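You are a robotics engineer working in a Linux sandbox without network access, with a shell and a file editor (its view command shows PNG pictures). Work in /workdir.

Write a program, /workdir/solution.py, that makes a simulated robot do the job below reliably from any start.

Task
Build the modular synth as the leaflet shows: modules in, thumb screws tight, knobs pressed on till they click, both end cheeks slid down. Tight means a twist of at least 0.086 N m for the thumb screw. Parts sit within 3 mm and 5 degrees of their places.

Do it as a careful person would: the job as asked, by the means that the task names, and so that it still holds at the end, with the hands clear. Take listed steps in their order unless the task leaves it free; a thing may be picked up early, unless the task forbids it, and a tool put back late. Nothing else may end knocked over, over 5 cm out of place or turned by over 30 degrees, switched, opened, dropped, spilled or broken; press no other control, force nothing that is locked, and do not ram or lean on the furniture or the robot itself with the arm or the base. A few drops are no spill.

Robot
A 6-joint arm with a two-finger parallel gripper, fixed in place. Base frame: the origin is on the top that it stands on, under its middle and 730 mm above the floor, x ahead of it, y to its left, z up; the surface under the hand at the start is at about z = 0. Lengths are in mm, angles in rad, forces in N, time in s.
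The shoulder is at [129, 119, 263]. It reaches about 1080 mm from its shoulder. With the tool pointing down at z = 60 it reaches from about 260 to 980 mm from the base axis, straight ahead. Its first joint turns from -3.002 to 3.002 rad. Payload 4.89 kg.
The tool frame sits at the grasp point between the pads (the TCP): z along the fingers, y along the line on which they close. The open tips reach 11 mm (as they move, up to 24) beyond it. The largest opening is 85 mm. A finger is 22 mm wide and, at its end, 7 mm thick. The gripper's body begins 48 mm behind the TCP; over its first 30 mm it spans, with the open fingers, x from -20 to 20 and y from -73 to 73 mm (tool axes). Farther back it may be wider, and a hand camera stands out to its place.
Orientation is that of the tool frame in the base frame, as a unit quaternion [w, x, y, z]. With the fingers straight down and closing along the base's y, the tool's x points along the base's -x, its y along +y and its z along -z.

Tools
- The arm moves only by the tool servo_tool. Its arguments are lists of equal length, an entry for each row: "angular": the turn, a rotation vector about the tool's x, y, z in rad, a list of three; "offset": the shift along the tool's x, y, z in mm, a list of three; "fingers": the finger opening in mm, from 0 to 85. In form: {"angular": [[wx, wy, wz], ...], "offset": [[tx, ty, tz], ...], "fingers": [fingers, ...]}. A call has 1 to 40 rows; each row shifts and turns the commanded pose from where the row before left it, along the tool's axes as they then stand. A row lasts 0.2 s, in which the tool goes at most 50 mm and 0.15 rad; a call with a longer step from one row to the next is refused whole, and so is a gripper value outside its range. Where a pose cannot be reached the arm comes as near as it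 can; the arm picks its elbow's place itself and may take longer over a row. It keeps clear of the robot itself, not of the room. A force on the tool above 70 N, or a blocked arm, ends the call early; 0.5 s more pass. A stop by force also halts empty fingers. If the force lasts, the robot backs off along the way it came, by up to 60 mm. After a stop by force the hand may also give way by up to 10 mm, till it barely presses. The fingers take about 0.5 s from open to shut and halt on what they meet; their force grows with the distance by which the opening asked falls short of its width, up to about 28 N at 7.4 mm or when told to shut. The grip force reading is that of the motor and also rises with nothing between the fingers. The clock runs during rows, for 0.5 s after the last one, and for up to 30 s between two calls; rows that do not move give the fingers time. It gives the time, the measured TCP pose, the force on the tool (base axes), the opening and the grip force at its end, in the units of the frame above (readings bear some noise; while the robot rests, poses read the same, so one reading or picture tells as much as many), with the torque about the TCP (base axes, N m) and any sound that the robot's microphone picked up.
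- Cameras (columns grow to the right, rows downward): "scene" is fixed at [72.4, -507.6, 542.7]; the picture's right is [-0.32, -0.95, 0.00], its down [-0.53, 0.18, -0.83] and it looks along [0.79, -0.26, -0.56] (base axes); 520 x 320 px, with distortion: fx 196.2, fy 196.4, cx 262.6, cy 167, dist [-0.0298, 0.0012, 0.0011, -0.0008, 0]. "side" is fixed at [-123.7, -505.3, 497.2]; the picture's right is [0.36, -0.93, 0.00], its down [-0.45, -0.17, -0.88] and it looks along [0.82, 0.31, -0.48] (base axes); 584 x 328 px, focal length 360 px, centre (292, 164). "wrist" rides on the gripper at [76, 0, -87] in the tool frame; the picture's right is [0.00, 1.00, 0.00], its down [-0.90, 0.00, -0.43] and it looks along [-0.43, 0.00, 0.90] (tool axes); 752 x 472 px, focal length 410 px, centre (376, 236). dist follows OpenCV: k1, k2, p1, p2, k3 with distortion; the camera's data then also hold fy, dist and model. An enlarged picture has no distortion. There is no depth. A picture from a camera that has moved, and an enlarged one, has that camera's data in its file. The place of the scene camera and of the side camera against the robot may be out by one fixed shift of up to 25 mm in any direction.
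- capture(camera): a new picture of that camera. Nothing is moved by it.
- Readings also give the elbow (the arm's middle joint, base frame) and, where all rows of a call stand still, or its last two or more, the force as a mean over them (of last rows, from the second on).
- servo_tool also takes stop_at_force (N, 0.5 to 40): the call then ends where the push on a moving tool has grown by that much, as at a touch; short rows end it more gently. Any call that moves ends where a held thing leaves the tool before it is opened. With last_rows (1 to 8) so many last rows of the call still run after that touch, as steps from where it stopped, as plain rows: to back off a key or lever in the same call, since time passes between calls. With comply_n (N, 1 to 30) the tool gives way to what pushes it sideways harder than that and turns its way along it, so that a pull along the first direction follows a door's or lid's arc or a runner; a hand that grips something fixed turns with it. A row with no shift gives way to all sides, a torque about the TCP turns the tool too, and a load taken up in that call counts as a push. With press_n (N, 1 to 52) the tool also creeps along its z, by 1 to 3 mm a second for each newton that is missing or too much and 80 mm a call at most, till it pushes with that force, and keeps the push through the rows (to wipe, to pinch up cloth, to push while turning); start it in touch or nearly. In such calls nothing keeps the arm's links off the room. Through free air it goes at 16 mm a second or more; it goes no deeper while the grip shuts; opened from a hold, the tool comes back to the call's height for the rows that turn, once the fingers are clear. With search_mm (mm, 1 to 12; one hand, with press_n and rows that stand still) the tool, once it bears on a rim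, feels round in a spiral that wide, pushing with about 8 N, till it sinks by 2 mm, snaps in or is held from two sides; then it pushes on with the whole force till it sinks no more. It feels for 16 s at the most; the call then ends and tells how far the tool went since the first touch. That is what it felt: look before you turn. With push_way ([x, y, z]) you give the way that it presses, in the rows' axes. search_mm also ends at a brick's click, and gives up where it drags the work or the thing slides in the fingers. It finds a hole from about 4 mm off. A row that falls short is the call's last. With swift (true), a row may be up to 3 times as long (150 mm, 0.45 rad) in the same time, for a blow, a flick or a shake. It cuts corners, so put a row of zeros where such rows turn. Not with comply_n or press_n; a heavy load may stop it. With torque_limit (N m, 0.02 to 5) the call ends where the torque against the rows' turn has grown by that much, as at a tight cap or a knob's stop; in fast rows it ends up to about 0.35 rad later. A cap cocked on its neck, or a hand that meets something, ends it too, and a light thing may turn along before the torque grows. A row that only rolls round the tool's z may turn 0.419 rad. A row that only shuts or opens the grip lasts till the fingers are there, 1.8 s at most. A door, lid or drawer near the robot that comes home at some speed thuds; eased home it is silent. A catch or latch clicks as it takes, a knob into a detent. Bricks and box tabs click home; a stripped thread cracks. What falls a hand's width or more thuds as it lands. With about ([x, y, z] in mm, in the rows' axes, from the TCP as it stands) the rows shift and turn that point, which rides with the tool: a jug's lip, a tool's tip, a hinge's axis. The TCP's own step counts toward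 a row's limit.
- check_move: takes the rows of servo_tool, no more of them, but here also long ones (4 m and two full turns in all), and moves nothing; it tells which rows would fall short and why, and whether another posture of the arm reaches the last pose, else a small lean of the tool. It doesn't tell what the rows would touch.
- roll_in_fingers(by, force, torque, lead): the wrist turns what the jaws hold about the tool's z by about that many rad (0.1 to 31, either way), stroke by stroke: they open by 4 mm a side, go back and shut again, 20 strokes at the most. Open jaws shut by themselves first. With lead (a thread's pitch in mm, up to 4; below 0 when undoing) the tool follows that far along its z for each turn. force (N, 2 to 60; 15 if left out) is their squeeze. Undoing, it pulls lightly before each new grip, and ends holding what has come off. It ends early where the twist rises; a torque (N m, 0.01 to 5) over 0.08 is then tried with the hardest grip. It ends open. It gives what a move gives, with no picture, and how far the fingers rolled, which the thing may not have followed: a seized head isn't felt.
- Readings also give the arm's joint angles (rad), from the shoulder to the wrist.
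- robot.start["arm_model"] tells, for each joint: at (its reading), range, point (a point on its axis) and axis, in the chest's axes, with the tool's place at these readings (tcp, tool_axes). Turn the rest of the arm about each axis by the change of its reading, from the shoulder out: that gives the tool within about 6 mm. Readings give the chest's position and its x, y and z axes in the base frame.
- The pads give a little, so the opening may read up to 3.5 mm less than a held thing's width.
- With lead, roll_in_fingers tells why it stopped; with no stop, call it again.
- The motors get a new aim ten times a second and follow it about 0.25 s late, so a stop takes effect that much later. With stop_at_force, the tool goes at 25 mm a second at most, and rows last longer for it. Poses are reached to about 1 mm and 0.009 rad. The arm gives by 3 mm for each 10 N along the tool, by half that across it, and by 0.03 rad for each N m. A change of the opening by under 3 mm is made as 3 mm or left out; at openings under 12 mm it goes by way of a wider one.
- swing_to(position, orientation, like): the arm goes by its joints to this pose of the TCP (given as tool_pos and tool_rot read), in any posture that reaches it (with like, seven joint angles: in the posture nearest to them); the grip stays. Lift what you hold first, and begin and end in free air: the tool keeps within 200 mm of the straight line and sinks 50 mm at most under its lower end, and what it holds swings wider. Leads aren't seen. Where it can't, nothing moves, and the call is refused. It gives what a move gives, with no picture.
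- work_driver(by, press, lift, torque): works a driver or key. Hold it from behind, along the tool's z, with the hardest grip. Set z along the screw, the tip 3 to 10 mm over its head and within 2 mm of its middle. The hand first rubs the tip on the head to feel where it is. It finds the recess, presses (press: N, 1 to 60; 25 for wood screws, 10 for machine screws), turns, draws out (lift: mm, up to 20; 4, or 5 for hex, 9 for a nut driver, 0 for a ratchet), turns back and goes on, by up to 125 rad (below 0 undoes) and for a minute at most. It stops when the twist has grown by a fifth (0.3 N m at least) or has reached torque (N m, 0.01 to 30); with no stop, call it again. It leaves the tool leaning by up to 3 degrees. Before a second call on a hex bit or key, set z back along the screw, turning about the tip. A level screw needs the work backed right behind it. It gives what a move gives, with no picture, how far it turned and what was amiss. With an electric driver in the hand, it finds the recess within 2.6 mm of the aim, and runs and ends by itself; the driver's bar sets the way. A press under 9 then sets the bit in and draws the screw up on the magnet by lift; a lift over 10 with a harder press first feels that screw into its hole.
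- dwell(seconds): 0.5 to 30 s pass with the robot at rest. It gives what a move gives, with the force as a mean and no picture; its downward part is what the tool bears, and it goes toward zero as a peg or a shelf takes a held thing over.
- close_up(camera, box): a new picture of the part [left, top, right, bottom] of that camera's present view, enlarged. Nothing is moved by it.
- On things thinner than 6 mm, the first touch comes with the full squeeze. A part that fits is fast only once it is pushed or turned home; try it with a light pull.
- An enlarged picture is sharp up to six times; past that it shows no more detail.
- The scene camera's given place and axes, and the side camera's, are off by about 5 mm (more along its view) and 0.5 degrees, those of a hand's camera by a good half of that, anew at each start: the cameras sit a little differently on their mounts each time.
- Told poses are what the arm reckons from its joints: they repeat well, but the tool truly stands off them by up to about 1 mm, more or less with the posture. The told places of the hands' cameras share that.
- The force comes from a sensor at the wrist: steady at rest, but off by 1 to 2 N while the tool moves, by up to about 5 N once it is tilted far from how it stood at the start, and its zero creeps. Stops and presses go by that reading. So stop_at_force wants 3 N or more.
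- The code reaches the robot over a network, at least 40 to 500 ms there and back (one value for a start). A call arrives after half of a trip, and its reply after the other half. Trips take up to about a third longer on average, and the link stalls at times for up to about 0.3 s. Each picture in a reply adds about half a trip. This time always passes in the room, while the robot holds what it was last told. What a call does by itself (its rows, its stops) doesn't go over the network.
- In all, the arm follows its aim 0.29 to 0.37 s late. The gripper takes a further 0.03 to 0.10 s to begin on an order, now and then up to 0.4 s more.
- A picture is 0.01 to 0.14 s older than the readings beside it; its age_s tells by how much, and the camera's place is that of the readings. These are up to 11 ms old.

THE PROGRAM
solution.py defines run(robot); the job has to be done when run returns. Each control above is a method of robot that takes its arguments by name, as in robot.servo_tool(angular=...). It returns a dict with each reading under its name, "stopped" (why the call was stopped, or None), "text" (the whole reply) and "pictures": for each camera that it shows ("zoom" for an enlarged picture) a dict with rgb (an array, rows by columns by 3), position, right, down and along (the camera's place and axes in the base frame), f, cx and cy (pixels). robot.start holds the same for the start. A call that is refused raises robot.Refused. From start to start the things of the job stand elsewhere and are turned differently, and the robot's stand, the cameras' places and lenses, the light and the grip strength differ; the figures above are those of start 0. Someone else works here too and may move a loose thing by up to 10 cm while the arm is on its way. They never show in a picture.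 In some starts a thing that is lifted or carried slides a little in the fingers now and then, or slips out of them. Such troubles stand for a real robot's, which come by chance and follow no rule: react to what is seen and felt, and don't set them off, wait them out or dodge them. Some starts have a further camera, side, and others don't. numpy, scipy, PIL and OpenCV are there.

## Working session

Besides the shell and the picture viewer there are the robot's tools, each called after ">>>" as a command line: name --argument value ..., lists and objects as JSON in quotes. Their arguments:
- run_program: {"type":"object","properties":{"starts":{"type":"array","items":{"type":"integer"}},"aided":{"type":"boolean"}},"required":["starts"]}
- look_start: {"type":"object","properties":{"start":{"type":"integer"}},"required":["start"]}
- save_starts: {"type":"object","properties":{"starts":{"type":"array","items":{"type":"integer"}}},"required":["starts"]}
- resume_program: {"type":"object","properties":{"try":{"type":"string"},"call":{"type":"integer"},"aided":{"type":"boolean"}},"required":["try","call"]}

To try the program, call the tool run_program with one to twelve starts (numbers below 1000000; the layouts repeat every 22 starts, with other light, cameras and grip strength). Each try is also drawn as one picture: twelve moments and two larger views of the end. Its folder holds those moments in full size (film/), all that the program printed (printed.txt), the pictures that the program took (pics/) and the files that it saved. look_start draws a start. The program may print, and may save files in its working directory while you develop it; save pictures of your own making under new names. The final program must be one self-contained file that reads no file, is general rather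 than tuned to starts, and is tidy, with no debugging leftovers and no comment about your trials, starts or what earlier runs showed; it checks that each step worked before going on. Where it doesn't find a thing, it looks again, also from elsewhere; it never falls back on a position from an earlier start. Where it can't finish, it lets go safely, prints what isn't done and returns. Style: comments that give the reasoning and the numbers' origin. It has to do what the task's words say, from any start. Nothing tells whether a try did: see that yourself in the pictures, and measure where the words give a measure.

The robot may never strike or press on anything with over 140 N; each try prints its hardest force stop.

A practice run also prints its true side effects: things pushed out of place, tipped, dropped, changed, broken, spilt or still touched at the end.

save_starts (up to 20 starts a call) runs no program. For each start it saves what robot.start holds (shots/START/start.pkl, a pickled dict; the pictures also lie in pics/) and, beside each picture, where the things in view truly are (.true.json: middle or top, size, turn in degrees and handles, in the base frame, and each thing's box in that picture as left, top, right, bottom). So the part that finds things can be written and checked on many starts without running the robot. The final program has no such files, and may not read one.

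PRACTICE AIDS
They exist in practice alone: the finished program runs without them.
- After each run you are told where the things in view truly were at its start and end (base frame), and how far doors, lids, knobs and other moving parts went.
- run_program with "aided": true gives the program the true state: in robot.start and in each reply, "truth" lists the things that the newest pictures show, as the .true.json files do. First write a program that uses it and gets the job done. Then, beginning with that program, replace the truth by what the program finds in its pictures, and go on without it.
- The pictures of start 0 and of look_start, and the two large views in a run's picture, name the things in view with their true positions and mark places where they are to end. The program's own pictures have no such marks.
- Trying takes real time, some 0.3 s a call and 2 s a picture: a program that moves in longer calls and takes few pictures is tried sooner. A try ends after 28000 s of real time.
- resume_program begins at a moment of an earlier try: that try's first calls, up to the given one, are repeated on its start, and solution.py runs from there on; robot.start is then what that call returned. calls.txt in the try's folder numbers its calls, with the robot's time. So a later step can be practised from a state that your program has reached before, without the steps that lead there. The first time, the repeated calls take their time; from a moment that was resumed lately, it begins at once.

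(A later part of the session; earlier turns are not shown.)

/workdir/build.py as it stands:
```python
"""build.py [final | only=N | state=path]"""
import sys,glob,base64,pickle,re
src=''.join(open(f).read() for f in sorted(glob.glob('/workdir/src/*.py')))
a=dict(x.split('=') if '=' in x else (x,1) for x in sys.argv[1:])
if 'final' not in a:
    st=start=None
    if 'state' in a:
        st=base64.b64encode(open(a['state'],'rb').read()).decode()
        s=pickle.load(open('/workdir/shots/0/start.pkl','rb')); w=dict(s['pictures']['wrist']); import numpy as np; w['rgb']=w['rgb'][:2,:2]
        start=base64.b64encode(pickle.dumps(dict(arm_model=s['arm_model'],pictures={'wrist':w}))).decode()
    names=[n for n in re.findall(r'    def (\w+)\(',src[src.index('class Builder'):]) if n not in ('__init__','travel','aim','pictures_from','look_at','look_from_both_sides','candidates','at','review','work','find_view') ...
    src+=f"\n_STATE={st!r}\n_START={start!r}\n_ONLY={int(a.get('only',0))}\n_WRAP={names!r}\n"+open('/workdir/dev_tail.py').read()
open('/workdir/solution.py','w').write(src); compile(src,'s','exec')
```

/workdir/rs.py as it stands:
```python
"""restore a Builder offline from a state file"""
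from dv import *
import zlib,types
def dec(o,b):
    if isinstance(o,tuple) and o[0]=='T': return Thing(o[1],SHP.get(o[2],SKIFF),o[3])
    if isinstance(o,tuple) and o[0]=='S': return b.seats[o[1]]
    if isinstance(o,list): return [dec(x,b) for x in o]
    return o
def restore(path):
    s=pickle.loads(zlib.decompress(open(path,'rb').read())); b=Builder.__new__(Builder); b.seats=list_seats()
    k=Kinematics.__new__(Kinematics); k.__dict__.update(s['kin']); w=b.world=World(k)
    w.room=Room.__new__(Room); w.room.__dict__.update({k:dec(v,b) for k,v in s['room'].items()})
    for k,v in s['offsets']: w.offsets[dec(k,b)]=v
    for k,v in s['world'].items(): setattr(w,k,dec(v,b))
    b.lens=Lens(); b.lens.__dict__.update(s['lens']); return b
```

```bash
cd /workdir && python build.py final && sed -n 1,720p solution.py
```

```text
"""Builds the modular synth: four modules, four thumb screws, eight knobs and two end cheeks.

Only the wrist camera is used. An overview from ten places finds the parts by their colours; each one is
then measured from close by, by laying the edges of its known shape on the picture. A planner picks a
grasp that also works at the part's seat, and where there is none, it first sets the part down in a free
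place. Part and seat are measured together just before they meet, the last millimetres go by touch, and
every step is checked before the next one begins. After any mishap the table is looked over anew.
"""

import collections
import contextlib
import copy
import functools
import heapq
import itertools

import cv2
import numpy as np
from scipy import ndimage, optimize, spatial
from scipy.spatial.transform import Rotation

X, Y, Z = np.eye(3)
DEG = np.pi / 180


class Trouble(Exception):
    """A step did not work. The message says which, and what was seen or felt."""


class Lost(Trouble):
    """A thing is not where it was last seen."""


class Blocked(Trouble):
    """The arm cannot get to where it is sent."""


def best(pairs):
    """Of pairs of a rating and something, the one that is rated highest."""
    return max(pairs, key=lambda pair: pair[0])


# ------------------------------------------------------------------------------------------------
# Poses: 4 x 4 matrices, lengths in mm
# ------------------------------------------------------------------------------------------------

def pose(axes=np.eye(3), place=(0, 0, 0)):
    matrix = np.eye(4)
    matrix[:3, :3], matrix[:3, 3] = axes, place
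    return matrix


def shift(place):
    return pose(place=place)


def turn(vector):
    return pose(Rotation.from_rotvec(vector).as_matrix())


def flat(x, y, yaw, z=0.0):
    """The pose of a thing that stands level."""
    return shift((x, y, z)) @ turn(yaw * Z)


def inverse(frame):
    return pose(frame[:3, :3].T, -frame[:3, :3].T @ frame[:3, 3])


def apply(frame, points):
    return np.asarray(points, float) @ frame[:3, :3].T + frame[:3, 3]


def unit(vectors):
    return vectors / np.maximum(np.linalg.norm(vectors, axis=-1, keepdims=True), 1e-9)


def yaw_of(frame):
    return np.arctan2(frame[1, 0], frame[0, 0])


def heading(angle):
    return np.array([np.cos(angle), np.sin(angle), 0.0])


def turn_between(first, second):
    """The rotation vector from one pose to another, in the first one's axes."""
    return Rotation.from_matrix(first[:3, :3].T @ second[:3, :3]).as_rotvec()


def distance(first, second):
    return np.linalg.norm(first[:3, 3] - second[:3, 3])


def angle_between(first, second):
    return np.linalg.norm(turn_between(first, second))


def downward(yaw, pitch=0.0, roll=0.0):
    """Tool axes with the fingers down and the camera looking towards yaw.

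    A positive pitch swings the fingertips back towards the camera's side, which puts the camera on top.
    """
    return turn(yaw * Z) @ pose(np.diag([-1.0, 1.0, -1.0])) @ turn(pitch * Y) @ turn(roll * X)


class Kinematics:
    """The arm in closed form: a turning base, three parallel joints and two more at the wrist."""

    def __init__(self, start):
        model = start["arm_model"]
        points, axes = np.array(model["point"]), np.array(model["axis"])
        tcp, across = np.array(model["tcp"]), axes[1]
        wrist = points[6] + axes[6] * ((points[5] - points[6]) @ axes[6])
        self.shoulder = points[0] + start["chest position"]
        self.upper, self.fore, self.link = (
            np.linalg.norm(np.cross(far - near, across))
            for near, far in ((points[1], points[3]), (points[3], points[4]), (points[4], wrist)))
        self.sideways = (wrist - points[0]) @ across
        self.tool = np.linalg.norm(tcp - wrist)
        self.ranges = np.delete(model["range"], 2, axis=0)     # the third entry is a dummy joint

    def chain(self, joints):
        """The tool's pose, the elbow, the forearm's end and the arm's sideways direction."""
        base, lift, bend, pitch, swing, roll = joints
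        out, across = heading(base), heading(base + np.pi / 2)
        elbow = self.shoulder + self.upper * (np.sin(lift) * out + np.cos(lift) * Z)
        end = elbow + self.fore * (np.sin(lift + bend) * out + np.cos(lift + bend) * Z)
        frame = turn(base * Z) @ turn((lift + bend - pitch) * Y)
        wrist = end + self.link * frame[:3, 0] + self.sideways * across
        frame = frame @ turn((np.pi / 2 - swing) * X) @ downward(-roll)
        return pose(frame[:3, :3], wrist + self.tool * frame[:3, 2]), elbow, end, across

    def solve(self, tool):
        """Joint angles for a tool pose in the start's posture, or None if there are none to spare."""
        along = tool[:3, 2]
        wrist = tool[:3, 3] - self.tool * along - self.shoulder
        radius = np.hypot(wrist[0], wrist[1])
        if radius < 1.2 * self.sideways:
            return None
        base = np.arctan2(wrist[1], wrist[0]) - np.arcsin(self.sideways / radius)
        out, across = heading(base), heading(base + np.pi / 2)
        swing = np.arccos(np.clip(along @ across, -1, 1))
        lean = np.arctan2(-along @ out, -along[2])
        ahead, up = wrist @ out - self.link * np.cos(lean), wrist[2] + self.link * np.sin(lean)
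        cosine = (ahead ** 2 + up ** 2 - self.upper ** 2 - self.fore ** 2) / (2 * self.upper * self.fore)
        if abs(cosine) > 1 or np.sin(swing) < 0.3:
            return None
        bend = np.arccos(cosine)
        lift = np.arctan2(ahead, up) - np.arctan2(self.fore * np.sin(bend), self.upper + self.fore * cosine)
        back = -(np.cos(lean) * out - np.sin(lean) * Z)
        roll = np.arctan2(np.cross(along, back) @ tool[:3, 0], back @ tool[:3, 0])
        joints = np.array([base, lift, bend, lift + bend - lean, swing, roll])
        # The elbow needs more room than the rest: nearly straight, it swings far for a millimetre, and
        # folded, it brings the wrist against the shoulder.
        spare = np.array([0.05, 0.05, 0.13, 0.05, 0.05, 0.08])
        inside = (joints > self.ranges[:, 0] + spare) & (joints < self.ranges[:, 1] - spare)
        return joints if inside.all() else None


# ------------------------------------------------------------------------------------------------
# Shapes: the kit's parts and the hand, as measured in close pictures from several sides
# ------------------------------------------------------------------------------------------------

def box(xs, ys, zs, is_round=False):
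    low, high = np.sort([xs, ys, zs]).T
    return [*(low + high) / 2, *(high - low) / 2, is_round]


def rod(radius, zs, x=0.0, y=0.0):
    return box((x - radius, x + radius), (y - radius, y + radius), zs, True)


def span(half):
    return -half, half


def line(first, second, step=3.0):
    """Edge samples are rows of a point and the edge's direction there."""
    first, second = np.array(first, float), np.array(second, float)
    count = max(1, round(np.linalg.norm(second - first) / step))
    points = first + np.outer((np.arange(count) + 0.5) / count, second - first)
    return np.c_[points, np.tile(unit(second - first), (count, 1))]


def path(corners, step=3.0):
    return np.vstack([line(first, second, step) for first, second in zip(corners, corners[1:])])


def oblong(xs, ys, z, step=3.0):
    return path([(xs[i], ys[j], z) for i, j in ((0, 0), (1, 0), (1, 1), (0, 1), (0, 0))], step)


def circle(radius, z, x=0.0, y=0.0, count=16):
    angles = (np.arange(count) + 0.5) * 2 * np.pi / count
    cos, sin = np.cos(angles), np.sin(angles)
    return np.c_[x + radius * cos, y + radius * sin, np.full(count, z), -sin, cos, np.zeros(count)]


class Shape:
    """Solids (boxes and rods along z) for touching and hiding, and the edges that a camera sees.

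    Some outlines depend on the line of sight: flanks lists (radius, from, to) for round things, and
    rounding is the radius of the edges of a block that shows no sharp edge but its silhouette. The
    edges in under lie in deep shadow unless the thing has toppled and is seen from its side or below.
    """

    def __init__(self, solids, edges=(np.zeros((0, 6)),), flanks=(), rounding=0.0, under=()):
        self.solids = solids = np.array(solids, float)
        self.middles, self.halves, self.is_round = solids[:, :3], solids[:, 3:6], solids[:, 6] > 0
        self.edges, self.flanks, self.rounding, self.under = np.vstack(edges), flanks, rounding, under
        self.low, self.high = (self.middles - self.halves).min(axis=0), (self.middles + self.halves).max(axis=0)
        self.middle, self.radius = (self.low + self.high) / 2, np.linalg.norm(self.high - self.low) / 2
        self.bulk = np.average(self.middles, axis=0, weights=self.halves.prod(axis=1))

    def gap(self, points):
        """The distance from each point to the nearest solid, below zero inside."""
        offsets = np.abs(points[:, None] - self.middles)
        beyond = offsets - self.halves
        radial = np.hypot(offsets[..., 0], offsets[..., 1]) - self.halves[:, 0]
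        beyond[..., 0] = np.where(self.is_round, radial, beyond[..., 0])
        beyond[..., 1] = np.where(self.is_round, -np.inf, beyond[..., 1])
        outside = np.linalg.norm(np.maximum(beyond, 0), axis=2)
        return (outside + np.minimum(beyond.max(axis=2), 0)).min(axis=1)

    def hides(self, eye, points, swell):
        """Which points lie behind the solids, grown by swell, as seen from eye."""
        rays, start, halves = (points - eye)[:, None] + 1e-9, eye - self.middles, self.halves + swell
        first, second = (-halves - start) / rays, (halves - start) / rays
        enter, leave = np.minimum(first, second).max(axis=2), np.maximum(first, second).min(axis=2)
        square = (rays[..., :2] ** 2).sum(axis=2)
        nearest = -(rays[..., :2] * start[:, :2]).sum(axis=2) / square
        chord = nearest ** 2 - ((start[:, :2] ** 2).sum(axis=1) - halves[:, 0] ** 2) / square
        chord = np.where(self.is_round, np.sign(chord) * np.sqrt(np.abs(chord)), np.inf)
        enter, leave = np.maximum(enter, nearest - chord), np.minimum(leave, nearest + chord)
        return (np.maximum(enter, 0) < np.minimum(leave, 1)).any(axis=1)

    def outline(self, eye):
        """The edge samples that the shape itself does not hide from eye."""
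        edges = [self.edges, *(self.under if unit(eye - self.middle)[2] < 0.4 else ())]
        for radius, low, high in self.flanks:
            reach = np.hypot(eye[0], eye[1])
            for side in (-1, 1) if reach > 2 * radius else ():
                x, y, _ = radius * heading(np.arctan2(eye[1], eye[0]) + side * np.arccos(radius / reach))
                edges.append(line((x, y, low), (x, y, high), step=0.8))
        for along, first, second in (np.roll(np.eye(3), roll, axis=0) for roll in range(3) if self.rounding):
            core = self.halves[0] - self.rounding
            for one, other in itertools.product((first, -first), (second, -second)):
                middle = self.middles[0] + (one + other) * core
                if (one @ (eye - middle)) * (other @ (eye - middle)) < 0:
                    out = unit(np.cross(along, eye - middle))
                    middle = middle + self.rounding * out * np.sign(out @ (one + other))
                    edges.append(line(middle - along * core, middle + along * core, step=2))
        edges = np.vstack(edges)
        if self.flanks:
            # Seen at under 9 degrees, a polished end mirrors what lies behind it, and its far rim vanishes.
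            grazing = abs(eye[2] - edges[:, 2]) < np.tan(9 * DEG) * np.hypot(*eye[:2])
            edges = edges[~grazing | (edges[:, :2] @ eye[:2] > 0)]
        return edges[~self.hides(eye, edges[:, :3], -0.25 - 0.3 * self.rounding)]

    def skin(self, index, step):
        """Points about step apart all over one solid."""
        half = self.halves[index]
        axes = [np.linspace(-size, size, int(np.ceil(2 * size / step)) + 1) for size in half]
        points = np.stack(np.meshgrid(*axes), axis=-1).reshape(-1, 3)
        points = points[(np.abs(points) > half - 1e-6).any(axis=1)]
        if self.is_round[index]:
            points[:, :2] *= half[0] / np.maximum(np.hypot(points[:, :1], points[:, 1:2]), half[0])
        return points + self.middles[index]

    def points(self):
        return np.vstack([self.skin(index, max(self.radius / 7, 4)) for index in range(len(self.solids))])


# The skiff: x along its rails, y towards the rear rail, which has the threaded holes.
BAYS = (-76.95, -25.65, 25.65, 76.95)
RAIL_TOP, RAIL_END, FLOOR_TOP = 52.0, 106.7, 7.0
HOLE_Y, SHAFT_Y, JACK = 58.9, 25.0, (16.0, -51.0)
SKIFF = Shape(
    [box(span(RAIL_END), span(68.8), (0, RAIL_TOP)), box(span(124), span(69), (0, FLOOR_TOP)),
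     box(span(113.2), span(24), (0, 49.5))],
    [oblong(span(RAIL_END), (side * 51.2, side * 68.8), RAIL_TOP) for side in (-1, 1)]
    + [circle(1.9, RAIL_TOP, x, HOLE_Y, count=10) for x in BAYS])

# A module: a can under a panel with a handle and two shafts. Its y is the skiff's once it is seated.
PANEL_TOP, PANEL_THICK = 28.0, 2.0
MODULE = Shape(
    [box(span(25.15), span(64.2), (PANEL_TOP - PANEL_THICK, PANEL_TOP)), box(span(22), span(50), (0, 26.5)),
     box(span(6), span(11), (27, 47.5))]
    + [rod(radius, (27, top), 0, y) for y in span(SHAFT_Y) for radius, top in ((3, 43), (5.5, 31))]
    + [rod(4, (27, 30.7), x, JACK[1]) for x in span(JACK[0])],
    [oblong(span(25.15), span(64.2), PANEL_TOP)]
    + [circle(radius, PANEL_TOP, 0, y, count=24) for y in span(SHAFT_Y) for radius in (10.6, 12.5)]
    + [circle(2.5, PANEL_TOP, 0, y, count=10) for y in span(HOLE_Y)]
    + [circle(radius, 30.7, x, JACK[1], count=10) for x in span(JACK[0]) for radius in (1.6, 3.9)],
    under=[oblong(span(25.15), span(64.2), PANEL_TOP - PANEL_THICK), oblong(span(22), span(50), 0),
           oblong(span(6), span(11), 47.5)] + [line((x, y, 1), (x, y, 25)) for x in span(22) for y in span(50)])
MODULE_SEATED = RAIL_TOP - (PANEL_TOP - PANEL_THICK)


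@functools.cache
def skiff_with(modules):
    """The skiff and its first modules as one shape, for their panels hide most of its own edges."""
    offsets = [np.array([x, 0, MODULE_SEATED, 0, 0, 0, 0]) for x in BAYS[:modules]]
    return Shape(np.vstack([SKIFF.solids, *(MODULE.solids + offset for offset in offsets)]),
                 [SKIFF.edges, *(MODULE.edges + offset[:6] for offset in offsets)])


# An end cheek: its slot opens downward and towards -x.
CHEEK_HALF, CHEEK_TOP, SLOT_HALF = 8.0, 56.0, 21.0
CHEEK = Shape(
    [box(span(CHEEK_HALF), span(68.8), (0.4, CHEEK_TOP - 0.4))],
    [line((-CHEEK_HALF, y, 0), (-CHEEK_HALF, y, 44), step=2) for y in span(SLOT_HALF)]
    + [line((-CHEEK_HALF, -SLOT_HALF, 46), (-CHEEK_HALF, SLOT_HALF, 46), step=2)]
    + [line((-6.5, y, CHEEK_TOP - 0.7), (6.5, y, CHEEK_TOP - 0.7), step=0.7) for y in span(68.7)], rounding=1.5)
# The wood round the slot, which is 6.4 mm deep.
SLOTTED = Shape(
    [box((-1.6, CHEEK_HALF), span(68.8), (0, CHEEK_TOP)), box(span(CHEEK_HALF), span(68.8), (46, CHEEK_TOP))]
< truncated lines 320-443 >
...es[:, 3:] @ self.frame[:3, :3].T


# ------------------------------------------------------------------------------------------------
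# Measuring: a shape's edges are laid on the edges in pictures
# ------------------------------------------------------------------------------------------------

class Lens:
    """What all pictures share: the camera's error on its mount, and the table's colour as it shows."""

    def __init__(self):
        self.error, self.table = np.eye(4), np.zeros(3)


class Picture:
    def __init__(self, data, lens, tool, opening, carried=None):
        axes = Rotation.from_matrix(np.array([data["right"], data["down"], data["along"]]).T).as_matrix()
        self.told, self.lens, self.tool = pose(axes, data["position"]), lens, tool
        self.focal, self.centre = data["f"], np.array([data["cx"], data["cy"]])
        self.size = np.array(data["rgb"].shape[1::-1])
        # In logarithms, dim light and a colour cast are only offsets. The 10 tames the grain in black.
        self.shades = np.log(cv2.GaussianBlur(data["rgb"].astype(np.float32), (0, 0), 0.7) + 10)
        # What rides with the camera and blocks its view.
        self.blinds = [Thing("fingers", hand_at(round(opening)).fingers, tool)] + [carried] * (carried is not None)

    @property
    def camera(self):
        return self.told @ self.lens.error

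    @property
    def eye(self):
        return self.camera[:3, 3]

    def of_carried(self):
        """The same picture, for measuring what the hand carries rather than what lies behind it."""
        picture = copy.copy(self)
        picture.blinds = self.blinds[:1]
        return picture

    def project(self, points):
        local = apply(inverse(self.camera), points)
        return self.centre + self.focal * local[..., :2] / np.maximum(local[..., 2:], 1e-3)

    def ground(self):
        """For each pixel, the point of the table's plane that it shows."""
        columns, rows = ((np.arange(size) + 0.5 - centre) / self.focal for size, centre in zip(self.size, self.centre))
        rays = np.dstack([*np.meshgrid(columns, rows), np.ones(self.size[::-1])]) @ self.camera[:3, :3].T
        return self.eye - rays * self.eye[2] / np.minimum(rays[..., 2:], -1e-6)

    def sample(self, points, image=None):
        """The image's values where the points show; NaN outside of it."""
        pixels = self.project(points).astype(np.float32) - 0.5    # OpenCV counts from pixel middles
        image = self.shades if image is None else image
        values = cv2.remap(image, pixels.reshape(len(pixels), -1, 2), None, cv2.INTER_LINEAR,
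                           borderMode=cv2.BORDER_CONSTANT, borderValue=(np.nan,) * 4)
        return values.reshape(pixels.shape[:-1] + image.shape[2:])

    def tints(self):
        """Red over green, blue over green, and brightness."""
        mixing = np.array([[1, -1, 0], [0, -1, 1], [1 / 3] * 3], np.float32)
        return cv2.GaussianBlur(self.shades, (0, 0), 0.8) @ mixing.T

    def likeness(self, colour, points=None):
        """From 1 where a pixel, or a point, has the colour to 0 where it is well beyond its spread."""
        tints = self.tints if points is None else self.sample(points, self.tints)
        middle, spread = np.float32(self.lens.table + colour[0]), np.float32(colour[1])
        return 1 / (1 + (((tints - middle) / spread) ** 2).sum(axis=-1) ** 3)

    def silhouette(self, thing, margin):
        """A mask of the pixels that a thing covers, grown by margin pixels."""
        mask = np.zeros(self.size[::-1], np.uint8)
        for index, half in enumerate(thing.shape.halves):
            points = apply(thing.frame, thing.shape.skin(index, min(half.max() / 2, 20)))
            points = points[(points - self.eye) @ self.camera[:3, 2] > 20]
            if len(points):
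                cv2.fillConvexPoly(mask, cv2.convexHull(np.int32(self.project(points))), 1)
        return cv2.dilate(mask, np.ones((2 * margin + 1,) * 2, np.uint8)) > 0

    def shows(self, points, thing, others):
        """Which points on or near a thing are within the picture and not behind anything else."""
        pixels = self.project(points)
        seen = ((pixels > 3) & (pixels < self.size - 3)).all(axis=1)
        for blind in self.blinds:
            seen[seen] = ~blind.hides(self.eye, points[seen], 0.6)
        seen[seen] = in_sight(self.eye, points[seen], thing, others)
        return seen


def in_sight(eye, points, thing, others):
    seen, sight = np.ones(len(points), bool), unit(thing.middle - eye)
    for other in others:
        offset = other.middle - eye
        if offset @ offset - (offset @ sight) ** 2 < (other.shape.radius + thing.shape.radius) ** 2:
            seen[seen] = ~other.hides(eye, points[seen], -0.25)
    return seen


class Trace:
    """What one picture shows across each visible bit of a thing's edges, within reach mm of them."""

    def __init__(self, thing, picture, others, reach):
        points, along = thing.outline(picture.eye)
        across = np.cross(unit(points - picture.eye), along)
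        keep = picture.shows(points, thing, others) & (np.linalg.norm(across, axis=1) > 0.25)
        self.picture, self.points, self.across = picture, points[keep], unit(across[keep])
        pixel = np.linalg.norm(thing.middle - picture.eye) / picture.focal
        # An edge is found to under a pixel; the shapes themselves are true to about 0.15 mm.
        self.noise = max(0.6 * pixel, 0.15)
        step = max(0.7 * pixel, 0.08)
        self.steps = np.arange(-int(reach / step) - 3, int(reach / step) + 4) * step
        self.peaks = self.places = np.zeros((0, len(self.steps)))
        if keep.any():
            lines = self.points[:, None] + self.steps[:, None] * self.across[:, None]
            shades = np.mean([picture.sample(lines + pixel * aside * along[keep, None]) for aside in (-1.5, 0, 1.5)], 0)
            # An edge is judged in logarithms, but placed in plain values: in logarithms, blur would
            # shift it to its dark side.
            slope, plain = (np.nan_to_num(np.linalg.norm(np.gradient(values, axis=1), axis=2)) * pixel / step
                            for values in (shades, np.exp(shades)))
            before, after = np.roll(plain, 1, axis=1), np.roll(plain, -1, axis=1)
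            is_peak = (plain > before) & (plain >= after)
            is_peak[:, [0, 1, -2, -1]] = False
            # Grain and soft shadows stay under 0.02 a pixel; the faintest true edges have about 0.04.
            self.peaks = is_peak * slope ** 4 / (slope ** 4 + 0.035 ** 4) * (1 - 0.3 / (1 + 8 * slope))
            bend = np.where(is_peak, 4 * plain - 2 * (before + after), np.inf)
            self.places = self.steps + step * (after - before) / bend

    def score(self, moves, blur):
        """How much edge lies under the samples for each row of moves, which shifts each one across."""
        nearness = np.exp(-0.5 * ((self.steps[:, None] - self.steps) / max(blur, self.noise)) ** 2)
        spread = (self.peaks[:, None] * nearness).max(axis=2)
        index = np.rint((moves - self.steps[0]) / (self.steps[1] - self.steps[0])).astype(int)
        inside = (index >= 0) & (index < len(self.steps))
        return (spread[np.arange(len(spread)), index * inside] * inside).sum(axis=1)

    def nearest(self, moves, blur):
        """For each sample, shifted across by its move: where the best edge near it is, and its weight."""
        weights = self.peaks * np.exp(-0.5 * ((self.places - moves[:, None]) / blur) ** 2)
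        chosen = np.arange(len(weights)), weights.argmax(axis=1)
        return self.places[chosen], weights[chosen]


def twisted(frame, pivot, twist):
    """A pose shifted by twist[:3] and turned about the pivot by twist[3:], in the base's axes."""
    return shift(pivot + twist[:3]) @ turn(twist[3:]) @ shift(-pivot) @ frame


def twists_along(frame, shifts, turns):
    """Six twists: shifts along a frame's axes and turns about them, of the given sizes."""
    return np.kron(np.eye(2), frame[:3, :3].T) * np.r_[shifts, turns][:, None]


def settle(traces, slopes, start):
    """Least squares on the nearest edges, from start. Each unknown is expected within about 1."""
    unknowns = start
    for blur in (3.0, 2.5, 2.0, 1.5, 1.5):
        matrix, vector = np.eye(len(start)), np.zeros(len(start))
        for trace, slope in zip(traces, slopes):
            places, weights = trace.nearest(slope @ unknowns, blur * trace.noise)
            # Neighbouring samples share their errors, so ten of them count as one.
            weighted = slope.T * weights / trace.noise ** 2 / 10
            matrix, vector = matrix + weighted @ slope, vector + weighted @ places
        unknowns = np.linalg.solve(matrix, vector)
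    return unknowns


def borne_out(thing, pictures, others):
    """For each visible bit of a thing's edges, from 0 to 1: how clearly a picture shows it there."""
    traces = [Trace(thing, picture, others, 1.0) for picture in pictures]
    return np.concatenate([trace.nearest(np.zeros(len(trace.points)), 2 * trace.noise)[1] for trace in traces])


def support(thing, pictures, others):
    """About 0.6 to 0.9 where a thing is, under 0.3 where it is not or where little of it is visible."""
    weights = borne_out(thing, pictures, others)
    return weights.sum() / max(len(weights), 30)


def fit(thing, pictures, others, twists, pivot=None, reach=6.0):
    """The thing moved to where its edges match best.

    It may move along each of the twists by up to its length, which shifts edges by about reach.
    The first three are searched on a grid, coarse and then fine, and then all are settled.
    """
    pivot, twists = thing.middle if pivot is None else pivot, np.array(twists)
    searched = min(3, len(twists))
    grid = np.stack(np.meshgrid(*[np.linspace(-1, 1, 13)] * searched), axis=-1).reshape(-1, searched)
    for scale in (1.0, 0.3, 0.0):
        traces = [Trace(thing, picture, others, max(1.6 * reach * scale, 1.5)) for picture in pictures]
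        traces = [trace for trace in traces if len(trace.points)]
        if not traces:
            break
        slopes = [np.c_[trace.across, np.cross(trace.points - pivot, trace.across)] @ twists.T for trace in traces]
        unknowns = np.zeros(len(twists))
        if scale:
            scores = sum(trace.score(scale * grid @ slope[:, :searched].T, scale * reach / 7)
                         for trace, slope in zip(traces, slopes))
            # Among equal matches, the least move wins.
            unknowns[:searched] = scale * grid[np.argmax(scores * (1 - 0.02 * (grid ** 2).sum(axis=1)))]
        if scale < 1:
            unknowns = settle(traces, slopes, unknowns)
        thing = thing.at(twisted(thing.frame, pivot, unknowns @ twists))
    return thing


def fit_resting(thing, pictures, others, reach=6.0):
    """Fit a thing that can only slide and spin on what it rests on."""
    twists = [[reach, 0, 0, 0, 0, 0], [0, reach, 0, 0, 0, 0]]
    if not thing.shape.flanks or abs(thing.frame[2, 2]) < 0.9:
        twists.append([0, 0, 0, 0, 0, min(reach / thing.shape.radius, 0.35)])
    return fit(thing, pictures, others, twists, reach=reach)


def fit_held(thing, picture, pads):
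    """Fit a thing between the pads, which leave it free only to slide and to swing about their middle.

    One view tells depth poorly. So the thing is taken to sit as it did unless a slide fits clearly
    better, and to slide only up or down, as its weight or a touch would move it.
    """
    closing = picture.tool[:3, 1]
    ahead = unit(np.cross(closing, Z))
    axes = pose(np.c_[ahead, closing, np.cross(ahead, closing)])
    x, y, z, *abouts = twists_along(axes, (1.2, 1.0, 1.0), (0.006, 0.02, 0.006))

    def rated(guess):
        seen = fit(guess, [picture], [], [x, y, z, *abouts], pads, reach=2)
        return support(seen, [picture], []), seen

    # Each step of swing moves the far end by about 3 mm. A slide of over 7 mm would have dropped it.
    step = np.r_[0, 0, 0, 3 / thing.shape.radius * closing]
    swung = [thing.at(twisted(thing.frame, pads, turns * step)) for turns in range(-2, 3)]
    stayed = rated(thing)
    slid = best(rated(fit(guess, [picture], [], [x, 7 * z, step, y / 2], pads)) for guess in swung)
    return slid if slid[0] > stayed[0] + 0.06 else stayed


def calibrate(lens, skiff, pictures):
    """Find the camera's error on its mount from several views of the skiff, which is returned refitted.

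    The error is the same in the camera's axes for all views, while the skiff's is the same in the
    base's axes. Turning and tilting the hand between the views tells the two apart, and the camera's
    roll shows in views that have the skiff far to one side.
    """
    views = []
    for picture in pictures:
        # Each view alone first: the skiff as it seems to stand there is where its edges are to be sought.
        seeming = fit(skiff, [picture], [], twists_along(picture.camera, (12, 12, 12), (0.01,) * 3), reach=12)
        if support(seeming, [picture], []) > 0.7:
            trace, into = Trace(seeming, picture, [], 1.5), inverse(picture.camera)
            places, weights = trace.nearest(np.zeros(len(trace.points)), 2 * trace.noise)
            views.append((picture.told, apply(inverse(seeming.frame), trace.points),
                          apply(into, trace.points + places[:, None] * trace.across),
                          trace.across @ into[:3, :3].T * np.sqrt(weights[:, None] / 10) / trace.noise))
    # The expected sizes of the twists: the task gives the camera's, the table is within a millimetre of
    # z = 0, and the arm adds a small error of its own to each view.
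    sizes = np.array([[4, 4, 4, 0.005, 0.005, 0.005], [20, 20, 0.5, 0.001, 0.001, 0.1],
                      *[[0.4, 0.4, 0.4, 0.001, 0.001, 0.001]] * len(views)])

    def poses(unknowns):
        error, *twists = unknowns.reshape(-1, 6) * sizes
        frame = twisted(skiff.frame, skiff.middle, twists[0])
        return shift(error[:3]) @ turn(error[3:]), frame, [twisted(frame, skiff.middle, twist) for twist in twists[1:]]

    def misses(unknowns):
        error, _, frames = poses(unknowns)
        rows = [((apply(inverse(told @ error) @ frame, model) - seen) * across).sum(axis=1)
                for frame, (told, model, seen, across) in zip(frames, views)]
        return np.concatenate([*rows, unknowns])

    lens.error, frame, _ = poses(optimize.least_squares(misses, np.zeros(sizes.size)).x)
    return skiff.at(frame)


# ------------------------------------------------------------------------------------------------
# Finding: colours, seen from several sides and laid on level maps, tell where to measure
# ------------------------------------------------------------------------------------------------

# A colour is a middle and a spread of Picture.tints. Taken against the table's, the two hues stay
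```

```bash
cd /workdir && head -30 t34.py; head -30 t7.py
```

```text
# whole survey offline on the first pictures of a run, against the run's first true places
from t16 import *
from rs import restore
for run in sys.argv[1:]:
    R,P=next(surveys(run)); W=restore(sorted(glob.glob(R.d+'/state_*'))[1]).world; t0=time.time()
    S=Survey(P); room=Room(S); S.strike(W.skiff); strip,parts=find_parts(S,[s.name for s in list_seats()],[room.leaflet,W.skiff]); room.note_clutter(S)
    old=[p for p in W.loose]
    new=[f"{p.name}{p.middle[:2].round()}s{p.stage}" for p in parts if p.name!='oscillator' and not any(o.name==p.name and np.linalg.norm(o.middle-p.middle)<8 for o in old)]
    gone=[f"{p.name}{p.middle[:2].round()}" for p in old if not any(o.name==p.name and np.linalg.norm(o.middle-p.middle)<8 for o in parts)]
    print(run[-7:],len(parts),bool(strip),bool(W.strip),dict(collections.Counter(p.name[:3] for p in parts)),'NEW',new,'GONE',gone,f'{time.time()-t0:.0f}s',flush=True)
# planner test on stored worlds
from dv import *
SH=lambda n: MODULE if n in MODULES else CHEEK if n=='cheek' else SCREW if n=='screw' else KNOB
def world_of(s):
    d=pickle.load(open(f'data/world{s}.pkl','rb')); st=pickle.load(open(f'shots/{s}/start.pkl','rb'))
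    W=World(Kinematics(st)); R=Room.__new__(Room); R.far,R.side,R.bare,R.heights=d['far'],d['side'],d['bare'],d['heights']; R.leaflet=Thing('leaflet',LEAFLET,d['leaflet'])
    R.heights=cv2.resize(R.heights,level(0,2).shape[1::-1],interpolation=cv2.INTER_NEAREST); R.heights[143:]=0; R.heights[98:,12:]=np.minimum(R.heights[98:,12:],42)
    W.room=R; W.skiff=Thing('skiff',SKIFF,d['skiff']); W.strip=Thing('strip',STRIP,d['strip']); W.loose=[Thing(n,SH(n),f) for n,f in d['parts']]
    R.bare=R.bare.copy()
    for t in W.loose+[W.skiff,W.strip]:
        m=~R.bare&(np.linalg.norm(level(0)[...,:2]-t.middle[:2],axis=2)<t.shape.radius+20); R.bare[m]=t.gap(level(t.middle[2])[m])<15
    return W
if __name__=='__main__':
  for s in map(int,sys.argv[1:]):
    W=world_of(s); out=[]; T0=time.time(); seats=list_seats(); home=shift((550,-180,330))@downward(0)
    def desc(g):
        t=f'{np.degrees(np.arccos(min(1,-g.tool[2,2]))):.0f}'+'a'*g.askew+'e'*(g.width==24)
        try: W.route(home,W.kinematics.solve(home),g.hover,g.opening,None); W.route(g.lifted,W.kinematics.solve(g.lifted),home,g.width,g.held)
        except Trouble as e: t+='NOROUTE'
        return t
    def nearer(p):
        st=next(x for x in seats if x.name==p.name and x not in W.filled); plan=W.relay(p,W.place_of(st))
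        if plan:
            W.loose.remove(p); t=desc(plan[0]); W.loose.insert(0,p); p.frame=plan[1].frame; return t+'>'
    for seat in seats:
        t0=time.time(); part=next((p for p in W.loose if p.name==seat.name),None)
        if part is None: out.append(seat.name[:3]+':none'); W.filled.append(seat); continue
        place=W.place_of(seat); tag=''
        if not any(list(W.views(part,a)) for a in (250,330,420)): tag+='NOVIEW'
        for k in range(4):
```

```bash
cd /workdir && sed -n 318,446p solution.py; (timeout 500 ./py t34.py runs/032_start97 runs/032_start101 runs/032_start93 > /tmp/t34.out 2>&1 &) ; (timeout 400 ./py t7.py 3 > /tmp/t7.out 2>&1 &)
```

```text
SLOTTED = Shape(
    [box((-1.6, CHEEK_HALF), span(68.8), (0, CHEEK_TOP)), box(span(CHEEK_HALF), span(68.8), (46, CHEEK_TOP))]
    + [box(span(CHEEK_HALF), (side * SLOT_HALF, side * 68.8), (0, CHEEK_TOP)) for side in (-1, 1)])

# A thumb screw stands on its tip: shank, collar and knurled head.
SCREW = Shape(
    [rod(1.8, (0, 10.5)), rod(4.9, (10, 14.5)), rod(7.9, (14, 23.8))],
    [circle(7.9, 14, count=32), circle(7.7, 23.8, count=32), circle(4.9, 10, count=20), circle(0.85, 0, count=8)],
    [(1.8, 1.5, 10), (4.9, 10, 14), (7.9, 14, 23.5)])

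KNOB_TOP = 17.0
KNOB = Shape(
    [rod(9.5, (0, 15.4)), rod(8, (15, KNOB_TOP))],
    [circle(9.5, 0, count=32), circle(9.5, 15.4, count=32), circle(8, KNOB_TOP, count=32), circle(3.2, 0, count=24)],
    [(9.5, 0, 15.4)])


def resting(shape, degrees, axis=Y):
    """A shape's pose on the table when it is tipped over by so much, with its bulk above the origin."""
    tipped = turn(degrees * DEG * axis)
    x, y, _ = apply(tipped, shape.bulk)
    return shift((-x, -y, -apply(tipped, shape.points)[:, 2].min())) @ tipped


# How each part can come to rest, by stages. From the first it can be taken to its seat, and each other
# one is a quarter turn of the hand or less from the one before. The angles follow from the solids.
RESTS = {
    MODULE: [[resting(MODULE, angle) for angle in angles] for angles in ((0,), span(83), (*span(134.5), 180))],
    CHEEK: [[resting(CHEEK, 0)], [resting(CHEEK, angle, X) for angle in span(90)],
            [resting(CHEEK, angle) for angle in (*span(90), 180)]],
    SCREW: [[resting(SCREW, angle)] for angle in (90, 180)],
    KNOB: [[resting(KNOB, angle)] for angle in (0, 90, 180)],
}

# A wooden strip, in whose holes screws may stand.
STRIP_TOP, STRIP_HOLES = 18.0, (-75.0, -25.0, 25.0, 75.0)
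STRIP = Shape(
    [box(span(100), span(17.8), (0, STRIP_TOP))],
    [oblong(span(100), span(17.8), STRIP_TOP)] + [circle(2.5, STRIP_TOP, x, count=8) for x in STRIP_HOLES])

# A leaflet's sheet, from the middle of its lower edge. It leans back by 30 degrees on a hollow stand.
LEAFLET_HALF, LEAFLET_LENGTH, LEAFLET_LEAN, LEAFLET_FOOT = 210.0, 304.0, 30 * DEG, 195.0
LEAFLET = Shape(
    [box(span(LEAFLET_HALF), (-4, 0), (0, LEAFLET_LENGTH)),
     box(span(LEAFLET_HALF - 20), (-100, 0), (0, LEAFLET_LENGTH))],
    [path([(x, 0, z) for x, z in ((-LEAFLET_HALF, LEAFLET_LENGTH), (-LEAFLET_HALF, 0), (LEAFLET_HALF, 0),
                                  (LEAFLET_HALF, LEAFLET_LENGTH))], step=8)])

PAD_HALF, PAD_THICK = 11.0, 7.0


def tip_depth(opening):
    """How far the fingertips reach beyond the TCP. They swing on links of 57 mm, farthest near 10 mm."""
    return 24 - 57.15 + np.sqrt(57.15 ** 2 - (opening / 2 - 4.9) ** 2)


class Hand:
    """The gripper, its camera and the last wrist joint in the tool frame, at one opening."""

    def __init__(self, opening):
        tip, inner = tip_depth(opening), opening / 2
        # Each solid with the room that it has to keep and the spacing of the points that stand for it.
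        parts = [(box(span(20), span(40), (-95, -46)), 5, 15), (rod(38, (-135, -78)), 6, 14),
                 (rod(40, (-200, -135)), 10, 20), (box((36, 99), span(13), (-120, -83)), 6, 12),
                 (box((-56, -36), span(20), (-126, -82)), 6, 14)]
        for side in (-1, 1):
            def finger(half, near, far, zs):
                return box(span(half), (side * near, side * far), zs)
            parts += [(finger(PAD_HALF, inner, inner + PAD_THICK, (tip - 37.5, tip)), 0.7, 5),
                      (finger(7.5, inner + PAD_THICK, inner + 13.5, (tip - 40, tip - 4.5)), 1.2, 6),
                      (finger(14, inner, inner + 33, (tip - 58, tip - 39)), 3, 10),
                      (finger(14, 35, 62 + opening / 8, (-85, tip - 55)), 4, 15)]
        self.shape = Shape([solid for solid, _, _ in parts])
        skins = [self.shape.skin(index, step) for index, (_, _, step) in enumerate(parts)]
        self.points = np.vstack(skins)
        self.room = np.concatenate([np.full(len(skin), part[1]) for skin, part in zip(skins, parts)])
        # Only the fingers may go so low that they could meet a small thing that was overlooked.
        self.floor = self.room + 20 * (self.room > 3)
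        # What can come between the camera and the work: the fingers, with their links' front edges.
        self.fingers = Shape([solid for solid, _, _ in parts[5:]])


@functools.cache
def hand_at(opening):
    return Hand(opening)


class Thing:
    """A named shape at a pose."""

    def __init__(self, name, shape, frame):
        self.name, self.shape, self.frame = name, shape, frame

    def at(self, frame):
        return Thing(self.name, self.shape, frame)

    @property
    def middle(self):
        return apply(self.frame, self.shape.middle)

    @property
    def bulk(self):
        return apply(self.frame, self.shape.bulk)

    @property
    def points(self):
        return apply(self.frame, self.shape.points)

    @property
    def stage(self):
        """At which stage of RESTS a part is. One that leans on something is past them all."""
        up = self.frame[2, :3]
        up = np.array([-np.hypot(up[0], up[1]), 0, up[2]]) if self.shape.flanks else up
        stages = [stage for stage, rests in enumerate(RESTS[self.shape]) for rest in rests if rest[2, :3] @ up > 0.99]
        return 0 if up[2] > 0.99 else min(stages, default=len(RESTS[self.shape]))

    def gap(self, points):
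        return self.shape.gap(apply(inverse(self.frame), points))

    def hides(self, eye, points, swell):
        into = inverse(self.frame)
        return self.shape.hides(apply(into, eye), apply(into, points), swell)

    def outline(self, eye):
        edges = self.shape.outline(apply(inverse(self.frame), eye))
        return apply(self.frame, edges[:, :3]), edges[:, 3:] @ self.frame[:3, :3].T


# ------------------------------------------------------------------------------------------------
```

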